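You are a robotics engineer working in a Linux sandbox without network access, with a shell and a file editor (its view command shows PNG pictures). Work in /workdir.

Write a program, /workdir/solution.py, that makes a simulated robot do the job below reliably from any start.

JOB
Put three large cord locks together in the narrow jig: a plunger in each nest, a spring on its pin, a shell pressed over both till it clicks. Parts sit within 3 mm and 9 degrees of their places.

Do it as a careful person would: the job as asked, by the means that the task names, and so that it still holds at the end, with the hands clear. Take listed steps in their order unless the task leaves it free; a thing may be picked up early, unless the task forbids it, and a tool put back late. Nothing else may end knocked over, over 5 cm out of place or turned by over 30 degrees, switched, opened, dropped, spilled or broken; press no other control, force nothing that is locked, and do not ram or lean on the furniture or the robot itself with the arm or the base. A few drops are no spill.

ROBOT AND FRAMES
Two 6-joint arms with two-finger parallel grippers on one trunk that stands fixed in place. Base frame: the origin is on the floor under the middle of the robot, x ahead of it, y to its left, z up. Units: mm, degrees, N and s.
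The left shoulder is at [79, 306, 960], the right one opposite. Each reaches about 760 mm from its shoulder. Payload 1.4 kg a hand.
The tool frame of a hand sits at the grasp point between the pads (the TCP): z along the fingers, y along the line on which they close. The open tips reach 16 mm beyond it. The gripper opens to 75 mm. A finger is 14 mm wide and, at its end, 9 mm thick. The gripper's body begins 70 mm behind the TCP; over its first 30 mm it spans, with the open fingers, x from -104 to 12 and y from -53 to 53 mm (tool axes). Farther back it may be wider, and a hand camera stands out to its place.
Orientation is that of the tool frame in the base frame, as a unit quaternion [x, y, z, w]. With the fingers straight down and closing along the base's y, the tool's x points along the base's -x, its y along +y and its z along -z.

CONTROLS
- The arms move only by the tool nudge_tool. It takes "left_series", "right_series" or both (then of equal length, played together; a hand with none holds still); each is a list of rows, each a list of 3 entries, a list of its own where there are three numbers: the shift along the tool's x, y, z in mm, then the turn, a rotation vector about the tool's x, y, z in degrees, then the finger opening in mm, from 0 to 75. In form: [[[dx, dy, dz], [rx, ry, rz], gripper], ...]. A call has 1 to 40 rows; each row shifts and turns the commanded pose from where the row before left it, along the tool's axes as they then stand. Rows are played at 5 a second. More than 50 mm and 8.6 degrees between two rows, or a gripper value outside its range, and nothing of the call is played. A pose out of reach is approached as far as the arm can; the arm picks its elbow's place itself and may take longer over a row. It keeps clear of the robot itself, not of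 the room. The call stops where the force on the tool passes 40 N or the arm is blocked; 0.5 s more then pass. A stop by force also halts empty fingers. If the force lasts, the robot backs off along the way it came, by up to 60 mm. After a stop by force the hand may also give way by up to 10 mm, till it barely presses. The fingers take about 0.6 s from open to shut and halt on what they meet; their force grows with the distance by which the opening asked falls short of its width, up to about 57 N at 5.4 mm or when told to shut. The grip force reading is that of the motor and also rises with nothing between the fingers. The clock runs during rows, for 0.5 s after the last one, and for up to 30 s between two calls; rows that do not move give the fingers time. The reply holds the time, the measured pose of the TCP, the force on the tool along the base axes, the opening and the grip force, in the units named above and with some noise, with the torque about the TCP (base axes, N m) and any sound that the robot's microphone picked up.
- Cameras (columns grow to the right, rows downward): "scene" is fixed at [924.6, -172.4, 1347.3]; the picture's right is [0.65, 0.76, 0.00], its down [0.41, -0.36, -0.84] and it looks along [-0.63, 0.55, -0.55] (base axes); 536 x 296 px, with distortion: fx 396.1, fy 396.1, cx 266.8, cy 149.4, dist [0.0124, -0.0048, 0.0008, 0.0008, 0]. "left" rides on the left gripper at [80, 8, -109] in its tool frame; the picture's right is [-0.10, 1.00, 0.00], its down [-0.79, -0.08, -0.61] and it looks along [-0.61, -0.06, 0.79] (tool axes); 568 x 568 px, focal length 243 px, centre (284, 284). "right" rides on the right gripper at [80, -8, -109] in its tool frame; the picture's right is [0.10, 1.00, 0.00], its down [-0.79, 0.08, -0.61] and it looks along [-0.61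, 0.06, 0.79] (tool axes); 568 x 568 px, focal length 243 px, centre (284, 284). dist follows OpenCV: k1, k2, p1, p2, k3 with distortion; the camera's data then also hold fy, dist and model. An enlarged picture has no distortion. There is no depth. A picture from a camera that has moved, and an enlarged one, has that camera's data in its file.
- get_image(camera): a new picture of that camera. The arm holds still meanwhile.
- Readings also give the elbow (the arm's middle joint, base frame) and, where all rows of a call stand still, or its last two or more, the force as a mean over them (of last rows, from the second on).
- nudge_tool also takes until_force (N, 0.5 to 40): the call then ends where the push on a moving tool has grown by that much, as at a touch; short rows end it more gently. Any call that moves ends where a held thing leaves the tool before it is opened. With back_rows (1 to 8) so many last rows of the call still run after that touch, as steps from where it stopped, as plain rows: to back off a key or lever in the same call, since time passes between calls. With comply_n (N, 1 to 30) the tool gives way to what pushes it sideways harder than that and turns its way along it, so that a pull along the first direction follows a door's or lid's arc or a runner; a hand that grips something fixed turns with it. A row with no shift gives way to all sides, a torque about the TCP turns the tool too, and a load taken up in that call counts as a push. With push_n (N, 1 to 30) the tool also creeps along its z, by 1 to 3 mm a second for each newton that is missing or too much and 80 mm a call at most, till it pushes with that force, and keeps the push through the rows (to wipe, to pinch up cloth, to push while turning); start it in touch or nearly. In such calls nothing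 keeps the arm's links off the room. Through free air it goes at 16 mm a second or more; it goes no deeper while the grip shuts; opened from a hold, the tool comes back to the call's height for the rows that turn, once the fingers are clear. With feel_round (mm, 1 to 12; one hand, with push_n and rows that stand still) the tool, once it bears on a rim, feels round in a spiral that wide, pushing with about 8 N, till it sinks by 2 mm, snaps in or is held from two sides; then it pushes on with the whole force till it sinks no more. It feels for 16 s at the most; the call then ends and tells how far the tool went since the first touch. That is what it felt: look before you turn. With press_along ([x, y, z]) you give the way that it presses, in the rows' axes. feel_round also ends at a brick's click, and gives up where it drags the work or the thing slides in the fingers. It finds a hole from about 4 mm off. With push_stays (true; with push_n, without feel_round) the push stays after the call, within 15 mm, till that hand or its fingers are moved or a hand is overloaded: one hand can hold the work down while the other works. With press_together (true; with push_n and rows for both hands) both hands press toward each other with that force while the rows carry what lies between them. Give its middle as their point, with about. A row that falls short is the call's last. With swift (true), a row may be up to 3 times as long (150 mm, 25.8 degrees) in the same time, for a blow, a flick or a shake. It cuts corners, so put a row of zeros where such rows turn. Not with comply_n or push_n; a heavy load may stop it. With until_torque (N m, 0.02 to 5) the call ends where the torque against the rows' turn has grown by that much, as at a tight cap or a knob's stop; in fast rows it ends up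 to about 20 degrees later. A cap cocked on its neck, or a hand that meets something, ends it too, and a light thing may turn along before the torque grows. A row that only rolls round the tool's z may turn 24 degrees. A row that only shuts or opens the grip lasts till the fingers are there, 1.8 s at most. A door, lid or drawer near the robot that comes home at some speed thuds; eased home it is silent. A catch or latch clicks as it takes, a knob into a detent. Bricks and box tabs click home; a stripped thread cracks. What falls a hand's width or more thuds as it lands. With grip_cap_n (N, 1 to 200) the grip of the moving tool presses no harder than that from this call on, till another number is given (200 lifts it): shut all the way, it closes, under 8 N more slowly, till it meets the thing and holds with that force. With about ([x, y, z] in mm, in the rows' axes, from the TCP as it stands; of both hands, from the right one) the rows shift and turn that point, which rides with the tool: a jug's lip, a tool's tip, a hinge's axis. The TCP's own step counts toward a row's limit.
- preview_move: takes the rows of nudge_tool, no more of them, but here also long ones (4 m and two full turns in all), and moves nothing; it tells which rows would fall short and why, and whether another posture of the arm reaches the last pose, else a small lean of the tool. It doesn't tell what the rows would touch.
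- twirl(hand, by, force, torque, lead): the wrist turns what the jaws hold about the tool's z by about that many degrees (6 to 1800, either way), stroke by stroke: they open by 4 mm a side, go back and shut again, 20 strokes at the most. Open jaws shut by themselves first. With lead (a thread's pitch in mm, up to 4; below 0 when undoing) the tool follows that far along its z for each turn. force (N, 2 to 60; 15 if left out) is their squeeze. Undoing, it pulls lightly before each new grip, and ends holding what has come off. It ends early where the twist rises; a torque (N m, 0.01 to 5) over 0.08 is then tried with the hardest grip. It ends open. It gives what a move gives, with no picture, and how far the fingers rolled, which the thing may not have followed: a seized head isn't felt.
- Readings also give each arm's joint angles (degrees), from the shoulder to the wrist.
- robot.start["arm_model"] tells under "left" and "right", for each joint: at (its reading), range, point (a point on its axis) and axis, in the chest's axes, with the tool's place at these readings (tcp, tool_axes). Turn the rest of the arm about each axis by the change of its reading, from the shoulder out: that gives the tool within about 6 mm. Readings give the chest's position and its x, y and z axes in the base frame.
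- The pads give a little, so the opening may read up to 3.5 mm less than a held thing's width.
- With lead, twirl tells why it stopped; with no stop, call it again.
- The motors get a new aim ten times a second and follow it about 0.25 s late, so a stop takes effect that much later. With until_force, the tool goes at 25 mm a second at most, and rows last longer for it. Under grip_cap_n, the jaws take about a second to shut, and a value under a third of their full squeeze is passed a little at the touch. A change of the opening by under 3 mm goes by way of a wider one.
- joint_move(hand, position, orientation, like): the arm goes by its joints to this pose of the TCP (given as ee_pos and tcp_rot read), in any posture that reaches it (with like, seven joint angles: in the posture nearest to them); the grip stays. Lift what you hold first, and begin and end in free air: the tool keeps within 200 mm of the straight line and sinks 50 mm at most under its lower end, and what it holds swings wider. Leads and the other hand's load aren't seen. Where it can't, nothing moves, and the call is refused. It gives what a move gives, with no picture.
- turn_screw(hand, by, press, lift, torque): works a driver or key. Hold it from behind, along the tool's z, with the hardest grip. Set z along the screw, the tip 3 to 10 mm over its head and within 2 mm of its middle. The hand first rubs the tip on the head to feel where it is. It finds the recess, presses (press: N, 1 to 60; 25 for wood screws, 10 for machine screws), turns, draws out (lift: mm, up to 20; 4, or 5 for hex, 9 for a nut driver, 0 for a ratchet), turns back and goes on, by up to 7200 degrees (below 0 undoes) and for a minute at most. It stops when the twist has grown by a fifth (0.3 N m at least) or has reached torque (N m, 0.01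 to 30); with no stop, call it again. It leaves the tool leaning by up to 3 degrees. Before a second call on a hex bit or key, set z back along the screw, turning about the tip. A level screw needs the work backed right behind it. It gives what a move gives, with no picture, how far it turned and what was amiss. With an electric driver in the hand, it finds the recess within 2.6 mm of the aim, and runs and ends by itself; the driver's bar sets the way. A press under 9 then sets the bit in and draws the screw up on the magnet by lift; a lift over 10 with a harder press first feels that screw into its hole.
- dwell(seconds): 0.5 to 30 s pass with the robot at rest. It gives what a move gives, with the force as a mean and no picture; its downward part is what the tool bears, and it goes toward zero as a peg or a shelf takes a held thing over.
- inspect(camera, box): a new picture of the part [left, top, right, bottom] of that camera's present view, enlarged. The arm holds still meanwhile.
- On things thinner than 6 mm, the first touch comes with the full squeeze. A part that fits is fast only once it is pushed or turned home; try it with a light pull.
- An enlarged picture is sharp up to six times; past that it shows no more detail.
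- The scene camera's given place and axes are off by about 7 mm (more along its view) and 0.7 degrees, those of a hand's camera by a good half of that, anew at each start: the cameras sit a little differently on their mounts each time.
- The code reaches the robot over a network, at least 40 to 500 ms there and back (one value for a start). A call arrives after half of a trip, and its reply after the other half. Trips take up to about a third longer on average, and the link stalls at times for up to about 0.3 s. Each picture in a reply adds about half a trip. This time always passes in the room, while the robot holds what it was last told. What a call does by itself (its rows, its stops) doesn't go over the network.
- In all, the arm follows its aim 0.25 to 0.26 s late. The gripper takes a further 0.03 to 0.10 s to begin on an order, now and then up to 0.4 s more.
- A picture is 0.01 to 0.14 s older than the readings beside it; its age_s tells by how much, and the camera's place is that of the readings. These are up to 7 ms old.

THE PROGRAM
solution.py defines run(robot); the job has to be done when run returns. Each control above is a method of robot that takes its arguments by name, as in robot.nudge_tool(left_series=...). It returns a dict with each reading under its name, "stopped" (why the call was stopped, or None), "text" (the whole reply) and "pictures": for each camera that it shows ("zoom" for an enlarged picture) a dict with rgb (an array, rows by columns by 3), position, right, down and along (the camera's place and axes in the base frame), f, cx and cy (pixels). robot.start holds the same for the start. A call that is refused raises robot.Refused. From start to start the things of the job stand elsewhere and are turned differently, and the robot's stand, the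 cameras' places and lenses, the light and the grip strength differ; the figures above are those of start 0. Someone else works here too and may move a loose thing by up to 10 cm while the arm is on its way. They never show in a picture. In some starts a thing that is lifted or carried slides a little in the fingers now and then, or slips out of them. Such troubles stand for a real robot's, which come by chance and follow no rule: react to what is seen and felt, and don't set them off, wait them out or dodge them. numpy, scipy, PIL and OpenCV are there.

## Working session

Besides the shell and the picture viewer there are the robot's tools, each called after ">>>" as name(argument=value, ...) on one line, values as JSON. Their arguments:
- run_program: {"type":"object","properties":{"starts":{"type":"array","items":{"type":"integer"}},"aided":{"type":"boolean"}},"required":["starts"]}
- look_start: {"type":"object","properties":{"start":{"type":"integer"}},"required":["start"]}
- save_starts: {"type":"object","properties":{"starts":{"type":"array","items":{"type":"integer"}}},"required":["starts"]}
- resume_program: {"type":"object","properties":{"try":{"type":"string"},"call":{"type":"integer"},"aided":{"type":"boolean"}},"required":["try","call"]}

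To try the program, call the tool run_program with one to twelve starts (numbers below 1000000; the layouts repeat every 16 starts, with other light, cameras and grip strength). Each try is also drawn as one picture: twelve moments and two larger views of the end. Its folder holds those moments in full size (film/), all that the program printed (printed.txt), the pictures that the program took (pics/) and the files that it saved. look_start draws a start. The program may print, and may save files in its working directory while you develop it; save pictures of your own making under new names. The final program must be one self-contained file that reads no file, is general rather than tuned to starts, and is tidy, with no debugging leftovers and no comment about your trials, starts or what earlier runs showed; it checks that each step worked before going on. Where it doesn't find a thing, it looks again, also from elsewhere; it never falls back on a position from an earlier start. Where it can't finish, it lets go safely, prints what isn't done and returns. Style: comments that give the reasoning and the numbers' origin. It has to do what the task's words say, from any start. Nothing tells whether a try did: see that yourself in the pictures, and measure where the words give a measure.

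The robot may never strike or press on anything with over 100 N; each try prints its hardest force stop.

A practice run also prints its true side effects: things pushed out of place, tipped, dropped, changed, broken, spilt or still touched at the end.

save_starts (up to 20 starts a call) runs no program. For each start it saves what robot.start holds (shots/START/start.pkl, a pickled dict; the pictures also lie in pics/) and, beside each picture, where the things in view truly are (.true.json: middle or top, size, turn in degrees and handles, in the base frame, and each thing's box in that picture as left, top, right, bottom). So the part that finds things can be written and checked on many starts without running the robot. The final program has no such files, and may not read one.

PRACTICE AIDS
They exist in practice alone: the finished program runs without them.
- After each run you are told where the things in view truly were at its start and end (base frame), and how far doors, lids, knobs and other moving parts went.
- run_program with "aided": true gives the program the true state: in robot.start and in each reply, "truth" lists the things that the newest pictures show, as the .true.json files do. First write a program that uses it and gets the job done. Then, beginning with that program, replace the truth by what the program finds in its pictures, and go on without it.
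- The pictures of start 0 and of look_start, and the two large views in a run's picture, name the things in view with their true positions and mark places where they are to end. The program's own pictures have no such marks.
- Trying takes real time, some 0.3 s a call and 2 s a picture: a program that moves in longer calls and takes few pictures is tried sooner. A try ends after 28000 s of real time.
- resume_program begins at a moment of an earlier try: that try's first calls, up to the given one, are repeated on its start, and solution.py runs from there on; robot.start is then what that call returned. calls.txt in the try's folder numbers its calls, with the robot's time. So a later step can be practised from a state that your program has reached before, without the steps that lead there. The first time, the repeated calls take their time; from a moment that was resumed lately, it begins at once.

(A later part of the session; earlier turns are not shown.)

```bash
cd /workdir/dev; cat p6_arm.py; cat p91_bench.py
```

```text
# ----------------------------------------------------------------------------
# Cameras and arms.
# ----------------------------------------------------------------------------
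class Mishap(Exception):
    """A step has not worked: look again and try anew."""


# Half of each joint's backlash, which the readings do not show, and how far its motor lags behind
# its aim through friction. Both are from small moves to and fro in front of the jig.
BACKLASH = np.array([0.145, 0.07, 0.01, 0.02, 0.065, 0.04]) * DEG
FRICTION = np.array([0.06, 0.33, 0.12, 0.55, 0.35, 0.45]) * DEG
# The base and the last two joints move the tool out of the arm's plane.
SIDEWAYS = np.array([True, False, False, False, True, True])
# The base joint comes slowly to its angle from so far, so that its backlash ends up on a known side.
RUN_UP = np.array([0.5, 0, 0, 0, 0, 0]) * DEG
# A hand that pitches by so much for each mm that it comes down keeps shoulder, elbow and wrist all
# turning one way. Otherwise one of them sticks, and the tool strays by up to 3 mm.
RAKE = 0.2 * DEG
# N mm per radian that a joint's motor gives for lagging behind its aim, from presses on the jig.
STIFFNESS = np.array([250, 420, 280, 22, 20, 20]) * 1e3
# With the elbow straighter than this, a millimetre more of reach takes over a degree.
STRETCHED = 20 * DEG
# The sticky joints creep on for so many more rows than a call waits by itself.
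SETTLE = 2
# A load of so many N is a touch: the force reading's noise is under 1 N.
TOUCH = 3.5
LINK_BALL = np.r_[box(28, 28, 28), 48 * np.eye(3), -48 * np.eye(3)]


class Camera:
    def __init__(self, robot, name, node):
        self.robot, self.name, self.node = robot, name, node
        self.whole = View(robot.start['pictures'][name], node)
        self.blockers = []

    def look(self, point=None, radius=0.0):
        """A new picture, enlarged till it just holds a ball round the point."""
        size = self.whole.size
        zoom = 0 if point is None else min(size.min() / (2 * radius * self.whole.scale(point)), 6)
        if zoom < 1.15:
            return View(self.robot.get_image(camera=self.name)['pictures'][self.name], self.node, self.blockers)
        half = size / zoom / 2
        middle = np.clip(self.whole.project(point), half, size - half)
        return View(self.enlarged(np.r_[middle - half, middle + half].round()), self.node, self.blockers)

    def enlarged(self, frame):
        return self.robot.inspect(camera=self.name, box=[int(v) for v in frame])['pictures']['zoom']

    def scan(self, points, fineness):
        """Enlarged pictures, joined into one, that show these points at up to so many pixels per mm."""
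        size, uv = self.whole.size, self.whole.project(points)
        tile = np.round(size / np.clip(fineness / self.whole.scale(points.mean(0)), 1.5, 6))
        # Neighbours overlap by two pixels, as the whole picture is slightly distorted.
        cells = np.unique((uv - uv.min(0)) // (tile - 2), axis=0)
        corners = np.unique(np.clip(np.floor(uv.min(0)) + cells * (tile - 2), 0, size - tile), axis=0)
        pictures = [self.enlarged(np.r_[corner, corner + tile]) for corner in corners]
        first = pictures[0]
        places = np.round([[first['cx'] - p['cx'], first['cy'] - p['cy']] for p in pictures]).astype(int)
        places -= places.min(0)
        height, width = first['rgb'].shape[:2]
        rgb = np.empty((*(places.max(0)[::-1] + (height, width)), 3), np.uint8)
        rgb[:] = np.median(np.concatenate([p['rgb'][::8, ::8] for p in pictures]), (0, 1))
        done = np.zeros(rgb.shape[:2], bool)
        for (u, v), p in zip(places, pictures):
            # Each picture has its own exposure: match it to the earlier ones where they overlap.
            window = np.s_[v:v + height, u:u + width]
            shared = done[window]
            gain = (rgb[window][shared].sum(0) + 1e3) / (p['rgb'][shared].sum(0) + 1e3)
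            rgb[window], done[window] = np.minimum(p['rgb'] * gain, 255), True
        return View(dict(first, rgb=rgb, cx=first['cx'] + places[0, 0], cy=first['cy'] + places[0, 1]),
                    self.node, self.blockers)


class ReadingError:
    """Learns how the tool's true pose differs from its reading: a Gaussian process.

    The sizes come from comparing readings with pictures of the jig: most of the error is a
    constant offset of each joint, a little changes with posture, and half a millimetre
    holds only till the arm has moved on by a few centimetres.
    """

    def __init__(self, chain):
        self.chain, self.places, self.infos, self.pulls = chain, [], [], []
        self.solver = None

    def place(self, q, travel):
        T, J = self.chain.forward(q), self.chain.jacobian(q)
        turn_only, frame, tool = J.copy(), np.eye(6), np.kron(np.eye(2), T[:3, :3])
        turn_only[:3], frame[:3, 3:] = 0, -skew(T[:3, 3] - [500, 0, TABLE])
        steady = np.c_[J * 1.6 * DEG, turn_only * 0.5 * DEG, frame @ spread(10, 0.7) ** 0.5,
                       tool @ spread(1.5, 0.15) ** 0.5]
        return q, travel, steady, np.c_[J * 0.045 * DEG, spread(0.33, 0.02) ** 0.5]

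    @staticmethod
    def kernel(a, b):
        (qa, sa, fa, ga), (qb, sb, fb, gb) = ([np.array(v) for v in zip(*p)] for p in (a, b))
        alike = np.exp(-0.5 * ((qa[:, None] - qb[None]) ** 2).sum(2) / (32 * DEG) ** 2)
        recent = np.exp(-np.abs(sa[:, None] - sb[None]) / 25)
        return (np.vstack(fa) @ np.vstack(fb).T + np.kron(alike, spread(0.9, 0.28))
                + np.kron(recent, np.ones((6, 6))) * (np.vstack(ga) @ np.vstack(gb).T))

    def add(self, q, travel, info, pull):
        if self.places and travel - self.places[-1][1] < 0.5:
            self.infos[-1], self.pulls[-1] = self.infos[-1] + info, self.pulls[-1] + pull
        else:
            # The first fixes are wide pictures of the jig and stay; of the rest the oldest go.
            for series, item in ((self.places, self.place(q, travel)), (self.infos, info), (self.pulls, pull)):
                series[:] = series[:8] + series[8:][-50:] + [item]
        self.solver = None

    def predict(self, q, travel):
        here = [self.place(q, travel)]
        prior = self.kernel(here, here)
        if not self.places:
            return np.zeros(6), prior
        if self.solver is None:
            info = block_diag(*self.infos)
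            self.solver = np.linalg.solve(np.eye(len(info)) + info @ self.kernel(self.places, self.places),
                                          np.c_[np.concatenate(self.pulls), info])
        k = self.kernel(here, self.places)
        cov = prior - k @ self.solver[:, 1:] @ k.T
        return k @ self.solver[:, 0], (cov + cov.T) / 2 + spread(0.1, 0.02)


class Arm:
    """One arm. `tool` is the node of its true pose; the camera and the fingers hang on it."""

    def __init__(self, robot, hand):
        self.robot, self.hand, self.chain = robot, hand, Chain(robot.start, hand)
        self.error = ReadingError(self.chain)
        self.read = read_pose(robot.start, hand)
        self.travel, self.way = 0.0, np.ones(6)          # each joint's last sense of turning
        self.idle = np.zeros(6, bool)                    # joints whose aims rest amid their slack
        self.width = self.opening = min(robot.start[hand + '_width'], 75)
        self.given_mount = inv(self.read) @ View(robot.start['pictures'][hand]).read
        self.tool = Node(self.read)
        self.body = Node(np.eye(4), hand_shape(self.width), parent=self.tool)
        self.mount = Node(self.given_mount, parent=self.tool)
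        self.camera = Camera(robot, hand, Node(np.eye(4), parent=self.mount))
        self.cross_checked = False                       # the last fit had the fingers from both cameras
        self.limbs = Node(np.eye(4))
        # The upward force read after a descent in free air, and what the hand now bears beyond it.
        self.friction, self.load, self.bent = 2.5, 0.0, False
        self.sounds, self.lookouts = [], []
        self.sync(self.read)
        # The joint angles round which the present command holds the arm, and their variance (mm2).
        self.rest, self.doubt, self.lead = self.q, 9.0, 0

    def sync(self, reading=None):
        """Learn from any fit of the tool since the last reading, and take a new one."""
        tool, read = self.tool, self.read
        if reading is not None:
            motors = self.chain.inverse(reading)[0]
            q = motors - self.way * BACKLASH
            if self.idle[0]:
                q[0] = np.clip(self.q[0], motors[0] - BACKLASH[0], motors[0] + BACKLASH[0])
            read = self.chain.forward(q)
        if tool.cov is not tool.prior_cov and not self.bent:
            after, before = np.linalg.inv(tool.cov), np.linalg.inv(tool.prior_cov)
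            self.error.add(self.q, self.travel, after - before,
                           after @ gap(tool.local, self.read) - before @ gap(tool.prior, self.read))
        mount, lens = self.mount, self.camera.node
        mount.reset(*((mount.local, mount.cov + lens.prior_cov * 0.02) if self.cross_checked
                      else (mount.prior, mount.prior_cov)))
        lens.reset(lens.prior, lens.prior_cov)
        self.cross_checked = False
        moved = gap(read, self.read)
        self.travel += max(norm(moved[:3]) + 60 * norm(moved[3:]) - 0.4, 0)
        self.read, self.q = read, self.chain.inverse(read)[0]
        self.offset, cov = self.error.predict(self.q, self.travel)
        # Under a load the arm bends unread, by about 2 mm for 15 N. Nothing is learned from that.
        self.bent = self.load > TOUCH
        tool.reset(nudged(read, self.offset), cov + self.bent * spread(0.13 * self.load, 0.03 * self.load))
        self.limbs.shape = Shape()
        bones = self.chain.skeleton(self.q)
        for a, b in zip(bones, bones[1:]):
            self.limbs.shape.solid(np.r_[a + LINK_BALL, b + LINK_BALL], edges=False)

    def calibrate(self):
        """Find the camera's true place on the hand from how it sees the fingers, open and nearly shut."""
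        camera = Node(self.given_mount, cov=spread(4, 0.5))
        wide = View(self.robot.start['pictures'][self.hand], camera), Node(np.eye(4), finger_shape(75))
        fit([wide], blurs=(6, 4, 2, 1), step=3, seek=10)
        self.mount.reset(camera.T, None)
        self.grip(14)
        view = self.look(self.tool.T[:3, 3], 36)
        view.cam, view.blockers = camera, []
        fit([wide, (view, Node(np.eye(4), finger_shape(self.width)))], blurs=(4, 2, 1, 1), step=3, seek=3)
        # That leaves the camera's distance from the fingers open by 2 mm, till the scene camera has helped.
        # On top of it, each picture of the jig is off by about 0.6 mm that way.
        sight = np.r_[unit(FINGER_TIP * Z - camera.T[:3, 3]), 0, 0, 0]
        ahead = np.kron(np.eye(2), camera.T[:3, :3].T) @ sight
        self.mount.reset(camera.T, spread(0.01, 0.001) + np.outer(sight, sight) * 2 ** 2)
        self.camera.node.reset(np.eye(4), spread(0.01, 0.001) + np.outer(ahead, ahead) * 0.6 ** 2)

    def look(self, point=None, radius=0.0):
        view = self.camera.look(point, radius)
        self.sync(view.read @ inv(self.given_mount))
        return view

    def solve(self, goal):
        """The joint readings at which the tool truly has this pose, and how far they are from a limit."""
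        q = self.chain.inverse(nudged(goal, -self.offset))[0]
        far = norm(gap(goal, self.tool.T)[:3])
        q, room = self.chain.inverse(nudged(goal, -self.error.predict(q, self.travel + far)[0]))
        return q, min(room, q[2] - STRETCHED)

    def joints(self, goal):
        q, room = self.solve(goal)
        if room < 0:
            raise Mishap(f'the {self.hand} arm does not reach there')
        return q

    def follow(self, path, touch=False, push=None):
        """Go through joint angles, one a row. With `touch` the hand may come to bear on something.

        A joint that turns back has its friction and backlash taken up at once, so that all start together.
        A sideways joint that is not needed is aimed at the middle of them, where the aim's jitter
        does not move it. With `push`, one number a row, the aims lead further by what makes the tool
        push straight down so hard.
        """
        def aim():
            return self.chain.forward(self.rest + self.way * ~self.idle * (FRICTION + BACKLASH) + self.lead)

        last, rows, first, farthest = aim(), [], self.rest, self.rest
        self.idle = SIDEWAYS & (np.abs(np.array(path) - first).max(0) < 0.02 * DEG)
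        for k, q in enumerate(path):
            self.way = np.where((farthest - q) * self.way > 0.03 * DEG, -self.way, self.way)
            farthest = np.where((q - farthest) * self.way > 0, q, farthest)
            self.rest = q
            self.lead = 0 if push is None else -push[k] * self.chain.jacobian(q)[2] / STIFFNESS
            step = gap(aim(), last)
            pieces = int(max(norm(step[:3]) / 48, norm(step[3:]) / (8.4 * DEG))) + 1
            for _ in range(pieces):
                new = nudged(last, step / pieces)
                row, last = inv(last) @ new, new
                rows.append([row[:3, 3].tolist(), (rotvec(row[:3, :3]) / DEG).tolist(), self.opening])
        rows.append([[0, 0, 0], [0, 0, 0], self.opening])
        for k in range(0, len(rows), 40):
            reply = self.robot.nudge_tool(**{self.hand + '_series': rows[k:k + 40]})
            self.sounds.append(str(reply.get('heard')))
            self.width, self.force = reply[self.hand + '_width'], np.array(reply[self.hand + '_ft_force'])
            self.load = max(self.force[2] - self.friction, 0) * touch
            self.body.shape = hand_shape(self.width)
            self.sync(read_pose(reply, self.hand))
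            if reply['stopped']:
                # After a stop the command is the reading.
                self.rest, self.lead, self.doubt = self.q - self.way * ~self.idle * FRICTION, 0, 9.0
                raise Mishap(f"the {self.hand} arm was stopped: {reply['stopped']}")
        far = norm(self.chain.jacobian(self.q)[:3] @ (self.rest - first))
        if far > 0.01 and push is None and not self.bent:
            # The arm stops at random within 0.5 mm of where the command holds it: average that out.
            self.doubt += 0.2 ** 2 + (0.03 * far) ** 2
            gain = self.doubt / (self.doubt + 0.5 ** 2)
            self.rest = self.rest + (self.q - self.rest) * [gain * (not self.idle[0]), gain, gain, gain, 1, 1]
            self.doubt *= 1 - gain

    def line(self, start, end, pace):
        """Joint angles that take the tool straight from one set to another, `pace` mm a row."""
        a, b = self.chain.forward(start), self.chain.forward(end)
        step = gap(b, a)
        # This is for fine work: nothing checks the way for obstacles.
        if norm(step[:2]) > 40 or norm(step[3:]) > 25 * DEG:
            raise Mishap(f'the {self.hand} hand is too far from where it should be')
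        count = int(max(norm(step[:3]) / pace, norm(step[3:]) / (6 * DEG))) + 1
< truncated lines 266-431 >
...moved or pushed."""
        whole, close = self.scene.look(), self.scene.look(self.board.T[:3, 3], 130)
        for view, thing, span, usual in ((whole, self.leaflet, 125, 0.55), (whole, self.board, 125, 0.55),
                                         (close, self.board, 6, 1.0)):
            probe, T = Probe(view, thing, self.things, 4, 4.0), thing.T
            if probe.n > 0.3 * probe.whole and probe.support() < usual:
                if slide_fit(view, thing, span, span / 4, self.things) > max(probe.support() + 0.1, 0.7):
                    self.stale |= norm(gap(thing.T, T)[:3]) > 6
                    T = thing.T
                thing.reset(T, None)

    # --- What is where ------------------------------------------------------
    @property
    def things(self):
        return [self.jig, self.board, *self.parts]

    def besides(self, *parts):
        return [t for t in self.things if t not in parts]

    def loose(self, kind):
        return [p for p in self.parts if p.kind is kind and p.nest is None]

    def seated(self, kind, nest):
        return next((p for p in self.parts if p.kind is kind and p.nest == nest), None)

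    def seat(self, kind, nest):
        """Where a part belongs: the spring and the shell go by the plunger, which has a little play."""
        plunger = None if kind is PLUNGER else self.seated(PLUNGER, nest)
        if plunger:
            return plunger.T @ shift(0, 0, kind.seat - PLUNGER.seat)
        return self.jig.T @ shift((nest - 1) * NEST_PITCH, 0, kind.seat)

    def nests_near(self, point, margin):
        x, y, _ = apply(inv(self.jig.T), point)
        return {n for n in NESTS if max(abs(x - (n - 1) * NEST_PITCH) - MOUTH[0], abs(y) - MOUTH[1]) < margin}

    def levels(self, point, margin, lying=False):
        """The heights of the surfaces that lie within a margin of being under a point."""
        # No part can lie in a holder or a nest, but their narrow walls look like a lying spring.
        if lying and (self.nests_near(point, 4)
                      or any(outside(prism(self.board.T, *h[:2], (0, 99)), point) < 1 for h in BOARD_HOLDERS)):
            return []
        found, covered = [], False
        for thing, half, top in ((self.board, (110, 64), BOARD_TOP), (self.jig, (105, 26), NEST_FLOOR)):
            beyond = (np.abs(apply(inv(thing.T), point)[:2]) - half).max()
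            found += [TABLE + top] * bool(beyond < margin)
            covered |= beyond < -margin
        return found + [TABLE] * (not covered)

    def allowed(self, points):
        """Where on the table a part of this job may lie."""
        return ((outside(prism(self.jig.T, *WORK, (0, 99)), points) < 0)
                & (outside(leaflet_prism(self.leaflet.T, 8), points * [1, 1, 0] + TABLE * Z) > 0))

    def space(self, without=(), nest=None, extra=()):
        """The obstacles. Fingertips may come as close to the parts in `nest` as to the jig."""
        J, B = self.jig.T, self.board.T
        parts = [p for p in self.parts if p not in without and p.parent is None] + list(extra)
        slabs = [prism(B, (-110, 110), (-64, 64), (0, BOARD_TOP)),
                 prism(J, (-105.7, 105.7), (-26.2, 26.2), (0, NEST_FLOOR))]
        floors = [prism(J, *MAT, (0, 0)), *slabs, prism(J, (-128, 128), (-12, 12), (0, 7))]
        floors += [prism(J @ shift((n - 1) * NEST_PITCH, 0, 0), *np.outer(NEST_HALF, (-1, 1)), (0, NEST_RIM))
                   for n in NESTS]
        floors += [prism_round(p) for p in parts if nest is not None and p.nest == nest]
        others = [prism_round(p) for p in parts if nest is None or p.nest != nest]
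        others += [prism(B, *holder) for holder in BOARD_HOLDERS]
        # A fingertip that goes far down beside a slab must keep well off its side, or it lands on its edge.
        others += [planes @ shift(0, 0, 5.5) for planes in slabs]
        # What was not measured closely gets a margin.
        others += [leaflet_prism(self.leaflet.T, 12), leaflet_prism(J @ NEXT_LEAFLET, 12), prism(J, *SIDEBOARD, 15),
                   prism(J, *NEXT_PLACE, 5), prism(np.eye(4), *CROSS_BAR, 10)]
        return Space(floors, others)

    def spots(self, step, inset):
        return apply(self.jig.T, grid(*[np.arange(low + inset, high - inset, step) for low, high in WORK], [1.0]))

    def free_spots(self):
        """A dozen places on the mat, well apart, where a part can be set down in the scene camera's sight."""
        spots = self.spots(15, 50)
        room = self.space().gaps(spots)[:, 1:].min(1)
        seen = self.scene.whole.inside(self.scene.whole.project(spots), 12) & ~hidden(
            spots, self.scene.node.T[:3, 3], [self.jig, self.board, *self.furniture])
        merit = np.minimum(room, 90) - 30 * ~seen - 0.05 * np.linalg.norm(spots - self.jig.T[:3, 3], axis=1)
        spots, merit = spots[room > 33], merit[room > 33]
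        return [spots[k] - Z for k in peaks(spots, merit, 70, 12)]

    # --- Getting about ------------------------------------------------------
    def park(self, but=None):
        for arm in self.arms:
            if arm is not but and np.abs(arm.q - PARKED[arm.hand]).max() > 5 * DEG:
                self.drive(arm, PARKED[arm.hand])

    def travel(self, arm, q):
        """Go to joint readings, with the other arm out of the way."""
        self.park(but=arm)
        self.drive(arm, q)

    def drive(self, arm, q):
        # A part may stand anywhere unseen: on the board it is 37 mm high.
        space = Space([], [*self.space().planes, prism(self.jig.T, *MAT, (0, 33))])
        run_up = RUN_UP * np.sign(q[0] - arm.q[0])
        path = route(arm, q - run_up, space, next((p for p in self.parts if p.parent is arm.tool), None))
        if path is None:
            raise Mishap(f'no clear way was found for the {arm.hand} arm')
        arm.follow([*path, q - run_up, q - run_up / 2, q])
        if norm(gap(arm.chain.forward(q), arm.read)[:3]) > 20:
            raise Mishap(f'the {arm.hand} arm did not get there')

    def vantage(self, target, arms, merit):
        """Bring a hand's camera to where it looks down on a point past its fingers. merit(eye) rates a place."""
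        options, space = [], self.space()
        for arm in arms:
            toward = heading(arm.chain.points[0] - target)
            views = grid([230, 290, 370, 470, 580], [28, 40, 52], [-70, -45, -20, 0, 20, 45, 70])
            tools = []
            for far, slant, side in views:
                R = rot(Z * (toward + side * DEG)) @ rot(Y * slant * DEG)
                tool = R @ rot(X * np.pi) @ rot(Y * 12 * DEG)
                tools.append(pose(tool, target + far * R[:, 2] - tool @ arm.given_mount[:3, 3]))
            q, room = arm.chain.inverse(np.array(tools))
            clear = np.minimum(space.hand(np.array(tools), hand_balls(60), 40).min(0), space.links(arm.chain, q))
            for k in np.nonzero((room > 6 * DEG) & (q[:, 2] > 40 * DEG) & (clear > 35))[0]:
                eye = apply(tools[k], arm.given_mount[:3, 3])
                # A place that this arm has looked from before has less to add.
                used = sum(np.abs(q[k] - before).max() < 8 * DEG for before in arm.lookouts)
                options.append((merit(eye) - views[k] @ [1 / 300, 0, 0] - abs(views[k, 2]) / 400 - 0.3 * used
                                - 0.2 * (not arm.error.places), arm, q[k]))
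        if not options:
            raise Mishap('no place was found to look from')
        _, arm, q = max(options, key=lambda o: o[0])
        arm.lookouts.append(q)
        self.travel(arm, q)
        self.fix(arm)
        return arm

    def fix(self, arm):
        """Find the hand's true pose from a whole picture of the jig and the board."""
        # Before the first fix the readings may be 6 degrees off, later under 2.
        wide_deg, tries = (2, 1) if arm.error.places else (7, 3)
        support = register(arm.look(), arm.tool, [self.jig, self.board], wide_deg, self.parts, tries)
        arm.sync()
        return support

    def locate(self, arm, views, seek, bodies=(), others=None):
        """Fit a hand by the jig and the board in its own view and by its fingers in the scene camera's.

        Then fit the bodies in both. Returns the support for each view and body.
        """
        own, scene = views
        sights = [(own, self.jig, seek), (own, self.board, seek), (scene, arm.body, 1.5 * seek)]
        sights += [(view, body, seek) for body in bodies for view in (scene, own)]
        seen = dict(zip((s[:2] for s in sights), observe(sights, others or self.things)))
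        arm.cross_checked = seen[scene, arm.body] and (seen[own, self.jig] or seen[own, self.board])
        return seen

    def introduce(self, arm):
        """An arm does no fine work before its readings have been checked against the jig."""
        for x in (0, 80, -80):
            if not arm.error.places:
                self.vantage(apply(self.jig.T, [x, -70, 0]), [arm], lambda eye: 0.0)
        if not arm.error.places:
            raise Mishap(f'the {arm.hand} hand did not find the jig')

    # --- Taking stock -------------------------------------------------------
    def complete(self):
        return all(sum(p.kind is kind and p.doubt < 5 for p in self.parts) >= len(NESTS) for kind in KINDS)

    def note(self, view, sure):
        """Forget the loose parts that a view shows to be gone, and add those that are new in it.

        The list `sure` gathers the parts that need no second check.
        """
        for part in [p for p in self.parts if p not in sure and (p.nest is None or p.kind is not SPRING)]:
            trial, near = Part(part.kind, part.T, spread(1, 2)), view.frozen().crop(part.T[:3, 3], 30)
            others = self.besides(part)
            fit([(near, trial)], others, (3, 2, 1), 3.0)
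            share = judge(near, trial, others)[0]
            if share is not None and share > 0.8:
                sure.append(part)
            elif share is not None and share < 0.55:
                if part.nest is None:
                    self.parts.remove(part)
                elif not self.seated(SHELL, part.nest) or part.kind is SHELL:
                    self.unsure.add(part.nest)
        for part in find_parts(view, self.allowed, self.levels, self.parts, [self.jig, self.board]):
            part.doubt += 3 * sum(g.kind is part.kind and norm(g.T[:3, 3] - part.T[:3, 3]) < 6 for g in self.ghosts)
            nests = self.nests_near(part.T[:3, 3], 2)
            self.unsure |= nests
            self.parts += [] if nests else [part]
            sure += [part] if part.doubt < 1.2 else []
        for kind in KINDS:
            ranked = sorted((p for p in self.parts if p.kind is kind), key=lambda p: p.doubt)
            self.parts = [p for p in self.parts if p not in ranked[len(NESTS):] or p.doubt < 1.5]

    def review(self, looks):
        """Find the loose parts with the scene camera and then, while some are missing, with the hands."""
        self.park()
        self.track()
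        spots = self.spots(10, 0)
        spots = spots[self.allowed(spots)]
        spots[:, 2] = [self.levels(s, 0)[0] + 4 for s in spots]

        def shown(view):
            return view.inside(view.project(spots)) & ~view.blocked(spots, self.things)

        seen, sure = shown(self.scene.whole), [p for p in self.parts if p.parent is not None]
        self.note(self.scene.scan(np.r_[spots[seen], spots[seen] + 30 * Z], 3.0), sure)
        self.stale = False
        # A spring is easily missed against the jig and the board, and most parts lie near them.
        nearness = np.exp(-(np.linalg.norm(spots - apply(self.jig.T, [0, -60, 0]), axis=1) / 220) ** 2)
        chance = nearness * np.where(seen, 0.04 + 0.2 * (self.space().gaps(spots)[:, 1:3].min(1) < 20), 1)
        close = np.linalg.norm(spots[:, None] - spots[None, ::3], axis=2) < 100
        for _ in range(looks):
            if self.complete() or self.unsure:
                return
            k = (chance @ close).argmax()
            near = close[:, k]
            arm = self.vantage(spots[::3][k], self.arms, lambda eye: 3 * np.average(
                ~hidden(spots[near], eye, [*self.things, self.leaflet]), weights=chance[near]))
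            if arm.error.places:
                whole = arm.camera.whole
                view = arm.camera.scan(spots[near & whole.inside(whole.project(spots))], 3.2)
                self.note(view, sure)
                chance[shown(view)] *= 0.15
                chance[near] *= 0.4
            self.introduce(arm)

    def examine(self, nest, arm=None):
        """See what a nest holds, and whether that sits right: from where an arm is, or from a good place."""
        middle = self.jig.T @ [(nest - 1) * NEST_PITCH, 0, SPRING.seat, 1]
        middle, before = middle[:3], {kind: self.seated(kind, nest) for kind in KINDS}
        others = self.besides(*before.values())
        placed = arm is None
        if placed:
            # Heights show best from low down and across the jig.
            arm = self.vantage(middle, self.arms, lambda eye: abs(unit(eye - middle) @ self.jig.T[:3, 1])
                               - 3 * hidden(middle[None], eye, [*others, self.leaflet])[0])
        own, _ = views = arm.look(middle, 45), self.scene.look(middle, 40)
        if not self.locate(arm, views, 2)[own, self.jig]:
            raise Mishap(f'nest {nest + 1} was not seen clearly')
        found = []
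        for kind in (SHELL, PLUNGER):
            seat = self.jig.T @ shift((nest - 1) * NEST_PITCH, 0, kind.seat)
            share, T = seek_in_plane(views, kind, shift(0, 0, 4) @ seat, seat, 8, 24, others)
            if share > 0.66:
                found.append(Part(kind, T, spread(1, 2)))
                self.locate(arm, views, 0, found, others)
                off = miss(seat, found[0].T)
                found[0].clicked = bool(before[kind] and before[kind].clicked)
                # Till it has clicked, the spring holds the shell 1.5 mm higher.
                found[0].home = off[2] < (0.75 if kind is SHELL and not found[0].clicked else 1.4) and norm(off[3:]) < 6
                break
        if found and found[0].kind is SHELL:
            # It hides the other two, which were checked as it came down.
            found += [before[k] for k in (PLUNGER, SPRING) if before[k]]
        elif found and found[0].home and (SPRING, nest) in self.served:
            shows = spring_shows(own, found[0], others)
            if shows is None and not placed:
                return self.examine(nest)
            if shows or shows is None and before[SPRING]:
                found.append(Part(SPRING, found[0].T @ shift(0, 0, SPRING.seat - PLUNGER.seat), None))
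                found[1].home = True
        for part in found:
            part.nest = nest
        self.parts = others[2:] + found
        self.unsure.discard(nest)
        self.stale |= any(part and not self.seated(kind, nest) for kind, part in before.items())
```

```bash
cd /workdir/dev; cat dump.py; echo ----; cat snap.py; echo ----; cat v15.py; echo ----; cat x_rec.py; echo ---; cat env.py; ls -la /workdir/data/037_start34 | tail -5; pgrep -af dump.py
```

```text
# usage: dump.py <run>  -> /workdir/data/<run>/NNNN_what.pkl : snapshots of the job before note / watch / confirm / examine
import sys,os,glob,pickle,types,numpy as np
name=sys.argv[1]; run=glob.glob(f'/workdir/runs/{name}*')[0]; out=f'/workdir/data/{name}'; os.makedirs(out,exist_ok=True); os.chdir(out)
M=sys.modules['sol']=types.ModuleType('sol'); G=M.__dict__; exec(open(run+'/solution.py').read(),G)
G['shot']=lambda *a:None
H={}; exec(open('/workdir/dev/x_rec.py').read().split('def showgap')[0],H); G['Rec']=H['Rec']
hs=G['hand_shape']
def hand_shape(w): s=hs(w); s.width=w; return s
G['hand_shape']=hand_shape
saved={}
named={id(G[k]):k for k in('JIG','JIG_PLAIN','BOARD','LEAFLET','PLUNGER','SPRING','SHELL')}; named.update({id(G[k].shape):k+'.shape' for k in('PLUNGER','SPRING','SHELL')})
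class P(pickle.Pickler):
    def persistent_id(s,o):
        if id(o) in named: return named[id(o)]
        if isinstance(o,H['Rec']): return 'ROBOT'
        if isinstance(o,M.Planner): return 'None'
        if isinstance(o,M.Shape) and hasattr(o,'width'): return f'hand_shape({float(o.width)})'
        if isinstance(o,np.ndarray) and o.dtype==np.uint8 and o.ndim==3:
            key=str(hash(o[::7,::7].tobytes())%10**12)
            if key not in saved: saved[key]=1; np.save(key+'.npy',o)
            return f'np.load("{out}/{key}.npy")'
M.View.__getstate__=lambda s:{k:v for k,v in s.__dict__.items() if k not in('tone','grey','white','fields','redrawn')} if DUMP[0] else s.__dict__
M.ReadingError.__getstate__=lambda s:dict(s.__dict__,solver=None)
DUMP=[0]
def hook(cls,what):
    f=getattr(cls,what)
    def w(s,*a,**k):
        DUMP[0]=1; n=G["_R"][0].n
        if len(sys.argv)>2 and n>int(sys.argv[2]): sys.exit("limit")
        with open(f'{n:04d}_{what}.pkl','wb') as o: P(o).dump((G['_J'][0],a,k))
        DUMP[0]=0
        return f(s,*a,**k)
    setattr(cls,what,w)
for c,w in((M.Bench,'note'),(M.Bench,'review'),(M.Job,'watch'),(M.Job,'confirm'),(M.Bench,'examine')): hook(c,w)
try: G['run'](None,run+'/rec.pkl')
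except SystemExit as e: print(e)
print(name,'done',G['_R'][0].n)
----
from env import *
import time
_recs={}
def calls(run):
    if run not in _recs:
        _recs.clear(); _recs[run]=loadrec(run)
    return _recs[run]
class Fake:
    """Gives the recorded replies from call n on, whatever is asked."""
    def __init__(s,run,n): s.start,s.L=calls(run); s.n=n
    def __getattr__(s,name):
        def call(**k):
            nm,ko,r=s.L[s.n]; s.n+=1
            assert ko.get('camera')==k.get('camera'),(s.n,name,k,nm,ko.get('camera'))
            return r
        return call
def _vs(s,d):
    s.__dict__.update(d); s.fields,s.redrawn={},{}
    if 'tone' not in dir(View):
        tone=np.sqrt(s.rgb.astype(np.float32)*255+800); s.tone,s.grey=cv2.GaussianBlur(tone,(0,0),0.7),cv2.GaussianBlur(tone.mean(2),(0,0),0.45)
def snap(f,robot=True):
    run=f.split('/')[-2]; n=int(f.split('/')[-1][:4]); R=Fake(run,n) if robot else None
    class U(pickle.Unpickler):
        def find_class(s,m,name): return globals()[name] if m=='sol' else super().find_class(m,name)
        def persistent_load(s,p): return R if p=='ROBOT' else eval(p,globals())
    View.__setstate__=_vs
    try: job,a,k=U(open(f,'rb')).load()
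    finally: del View.__setstate__
    for arm in job.bench.arms:
        if not hasattr(arm,'idle'): arm.idle=np.zeros(6,bool)
    return job,a,k
def snaps(what,runs='*'): return sorted(f for r in runs.split() for f in glob.glob(f'/workdir/data/{r}*/*_{what}.pkl'))
def tag(f): return f.split('/')[-2].replace('_start','_')+':'+f.split('/')[-1][:4].lstrip('0')
----
from snap import *
for run in sys.argv[1:]:
    fs=snaps('confirm',run)
    job0,_,_=snap(fs[0]); B0=job0.bench; L=calls(run)[1]
    jig=Node(B0.jig.T,JIG); board=Node(B0.board.T,BOARD,spread([5,5,3],[0.01,0.01,2]))
    cam=Node(B0.scene.node.T,cov=spread(8,0.8))
    parts=[Part(p.kind,p.T,spread([5,5,3],[0.3 if p.kind is PLUNGER else 2]*2+[5])) for p in B0.parts if p.kind is not SPRING and p.doubt<1]
    f=snaps('note',run)[0]; j,(view,_),_=snap(f); view.cam=cam; view.blockers=[b for b in view.blockers]
    pairs=[(view,b) for b in (jig,board,*parts)]
    first=[p.T for p in parts]; cnt=collections.Counter(); taken=set()
    for f in fs[:9]:
        n=int(f.split('/')[-1][:4]); job,(part,),_=snap(f); arm=job.arm; B=job.bench
        if norm(B.board.T[:3,3]-B0.board.T[:3,3])>4: break
        nm,k,r=L[n-1]
        if nm!='get_image' or k['camera']!=arm.hand: continue
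        v=View(r['pictures'][arm.hand],Node(arm.camera.node.T,cov=spread(8,2)),arm.camera.blockers+[p for p in B.parts if p.nest is not None])
        vs=[v]
        nm,k,r=L[n+2]
        assert k['camera']==arm.hand
        vs.append(View(r['pictures']['zoom'],v.cam,v.blockers))
        for v in vs:
            for i,b in enumerate((jig,board,*parts)):
                if i>=2 and (i in taken or not any(norm(q.T[:3,3]-first[i-2][:3,3])<2.5 for q in B.parts)): continue
                if Probe(v,b,[jig,board,*parts],2,3.).n>25: pairs.append((v,b)); cnt[i]+=1
        taken|={i+2 for i,T in enumerate(first) if norm(T[:3,3]-part.T[:3,3])<5}
    pr=fit(pairs,blurs=(4,3,2,1.5,1,1),step=4)
    pairs=[pa for pa,p in zip(pairs,pr) if p.support()>0.65]
    pr=fit(pairs,blurs=(2,1.5,1,1),step=4)
    Ji=inv(jig.T)
    print(run,len(pairs),'board',apply(Ji,board.T[:3,3]).round(2),'was',apply(Ji,B0.board.T[:3,3]).round(1),'cam',(gap(cam.T,B0.scene.node.T)*[1,1,1,57.3,57.3,57.3]).round(1))
    print('   ',*[f'{p.kind.name[:2]}{"b" if T[2,3]-p.kind.height(T[:3,:3])>745 else ""} {p.T[2,3]-p.kind.height(p.T[:3,:3])-(749 if T[2,3]-p.kind.height(T[:3,:3])>745 else 740):.2f}±{p.cov[2,2]**.5:.1f} |' for p,T in zip(parts,first)],flush=True)
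----


# ---- development only: record and replay -----------------------------------
import pickle as _pk, os as _os, time as _time, traceback as _tb
class Rec:
    """Records all calls, or replays those of the log `old`."""
    def __init__(s, robot, old=None):
        s.r = robot; s.n = 0; s.t = 0; s.live = robot is not None
        s.Refused = robot.Refused if s.live else type('Refused', (Exception,), {})
        s.k = 0; s.old = old
        if s.live: s.start = robot.start; s.f = open('rec.pkl', 'wb'); _pk.dump(dict(s.start), s.f)
        else: s.f = open(old, 'rb'); s.start = _pk.load(s.f)
    def __getattr__(s, name):
        def call(**k):
            if s.live:
                r = dict(getattr(s.r, name)(**k)); _pk.dump((name, k, r), s.f); s.f.flush()
                if s.f.tell() > 30e6: s.k += 1; s.f = open(f'rec.pkl.{s.k}', 'wb')
            else:
                if not s.f.peek(1) and _os.path.exists(f'{s.old}.{s.k + 1}'): s.k += 1; s.f = open(f'{s.old}.{s.k}', 'rb')
                try: nm, ko, r = _pk.load(s.f)
                except EOFError: raise SystemExit('end of log')
                if nm != name or k.get('camera') != ko.get('camera') or set(k) != set(ko): raise SystemExit(f'replay diverged at {s.n + 1}: {name} {list(k)} {k.get("camera")} vs {nm} {list(ko)} {ko.get("camera")}')
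                k = ko
            s.n += 1; s.t = r.get('time', s.t); s.last = (name, k, r)
            return r
        return call
def showgap(A, B):
    d = gap(A, B); return f'{d[:3].round(1)} {(d[3:] / DEG).round(1)}'
def draw(view, bodies, up=1, gamma=0.7, step=5, crop=None):
    im = (255 * (view.rgb / 255.) ** gamma).astype(np.uint8); im = cv2.resize(im, None, fx=up, fy=up, interpolation=cv2.INTER_CUBIC)
    for b in bodies:
        p = b.shape.probe(view, b, bodies, 4, step)
        if not p.n: continue
        s = p.pull(np.zeros(p.n), 1.0)[1]
        for (u, v), k in zip(getattr(p, 'marks', p.uv), np.resize(s, len(getattr(p, 'marks', p.uv)))):
            cv2.circle(im, (int(round(((u + .5) * up - .5) * 8)), int(round(((v + .5) * up - .5) * 8))), 6, (255, 255, 0) if k > .5 else (255, 0, 0), -1, cv2.LINE_AA, 3)
    if crop is not None: im = im[crop[1] * up:crop[3] * up, crop[0] * up:crop[2] * up]
    return im
np.set_printoptions(precision=2, suppress=True, linewidth=220)
import builtins as _b
_logf = []; _R = [None]
def print(*a, **k):
    if not _logf: _logf.append(open('log.txt', 'w'))
    _b.print(*a, **k, file=_logf[0]); _logf[0].flush()
    if a and str(a[0]).startswith(('Setback', 'While', 'Not done', 'All three')):
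        import sys; e = sys.exc_info()[1]
        if e is not None and not isinstance(e, Mishap): _b.print(_tb.format_exc(), file=_logf[0]); _b.print('BUG', _tb.format_exc()[-400:])
        _b.print(f'[{_R[0].n}]', *a)
    if _os.environ.get('ECHO'): _b.print(*a, **k)
def shot(n, views, bodies):
    ims = [draw(v, bodies, step=6) for v in views]; h = max(i.shape[0] for i in ims)
    ims = [cv2.resize(i[:, 120:416] if i.shape[0] < 400 else i, (h, h), interpolation=cv2.INTER_CUBIC) for i in ims]
    im = np.hstack(ims); cv2.putText(im, str(n), (4, 22), 0, .8, (255, 0, 255), 2)
    cv2.imwrite(f'w{n:04d}.jpg', im[..., ::-1])
---
import glob as _g
for _f in sorted(_g.glob('/workdir/dev/p[0-9]*_*.py'))+['/workdir/dev/tools.py']:
    exec(compile(open(_f).read(),_f,'exec'))
-rw-r--r--  1 agent agent 5790872 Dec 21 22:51 597711792283.npy
-rw-r--r--  1 agent agent  968000 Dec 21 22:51 598700360669.npy
-rw-r--r--  1 agent agent  476096 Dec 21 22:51 720499295903.npy
-rw-r--r--  1 agent agent   13631 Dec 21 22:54 log.txt
-rw-r--r--  1 agent agent  390089 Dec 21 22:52 n0026.jpg
```

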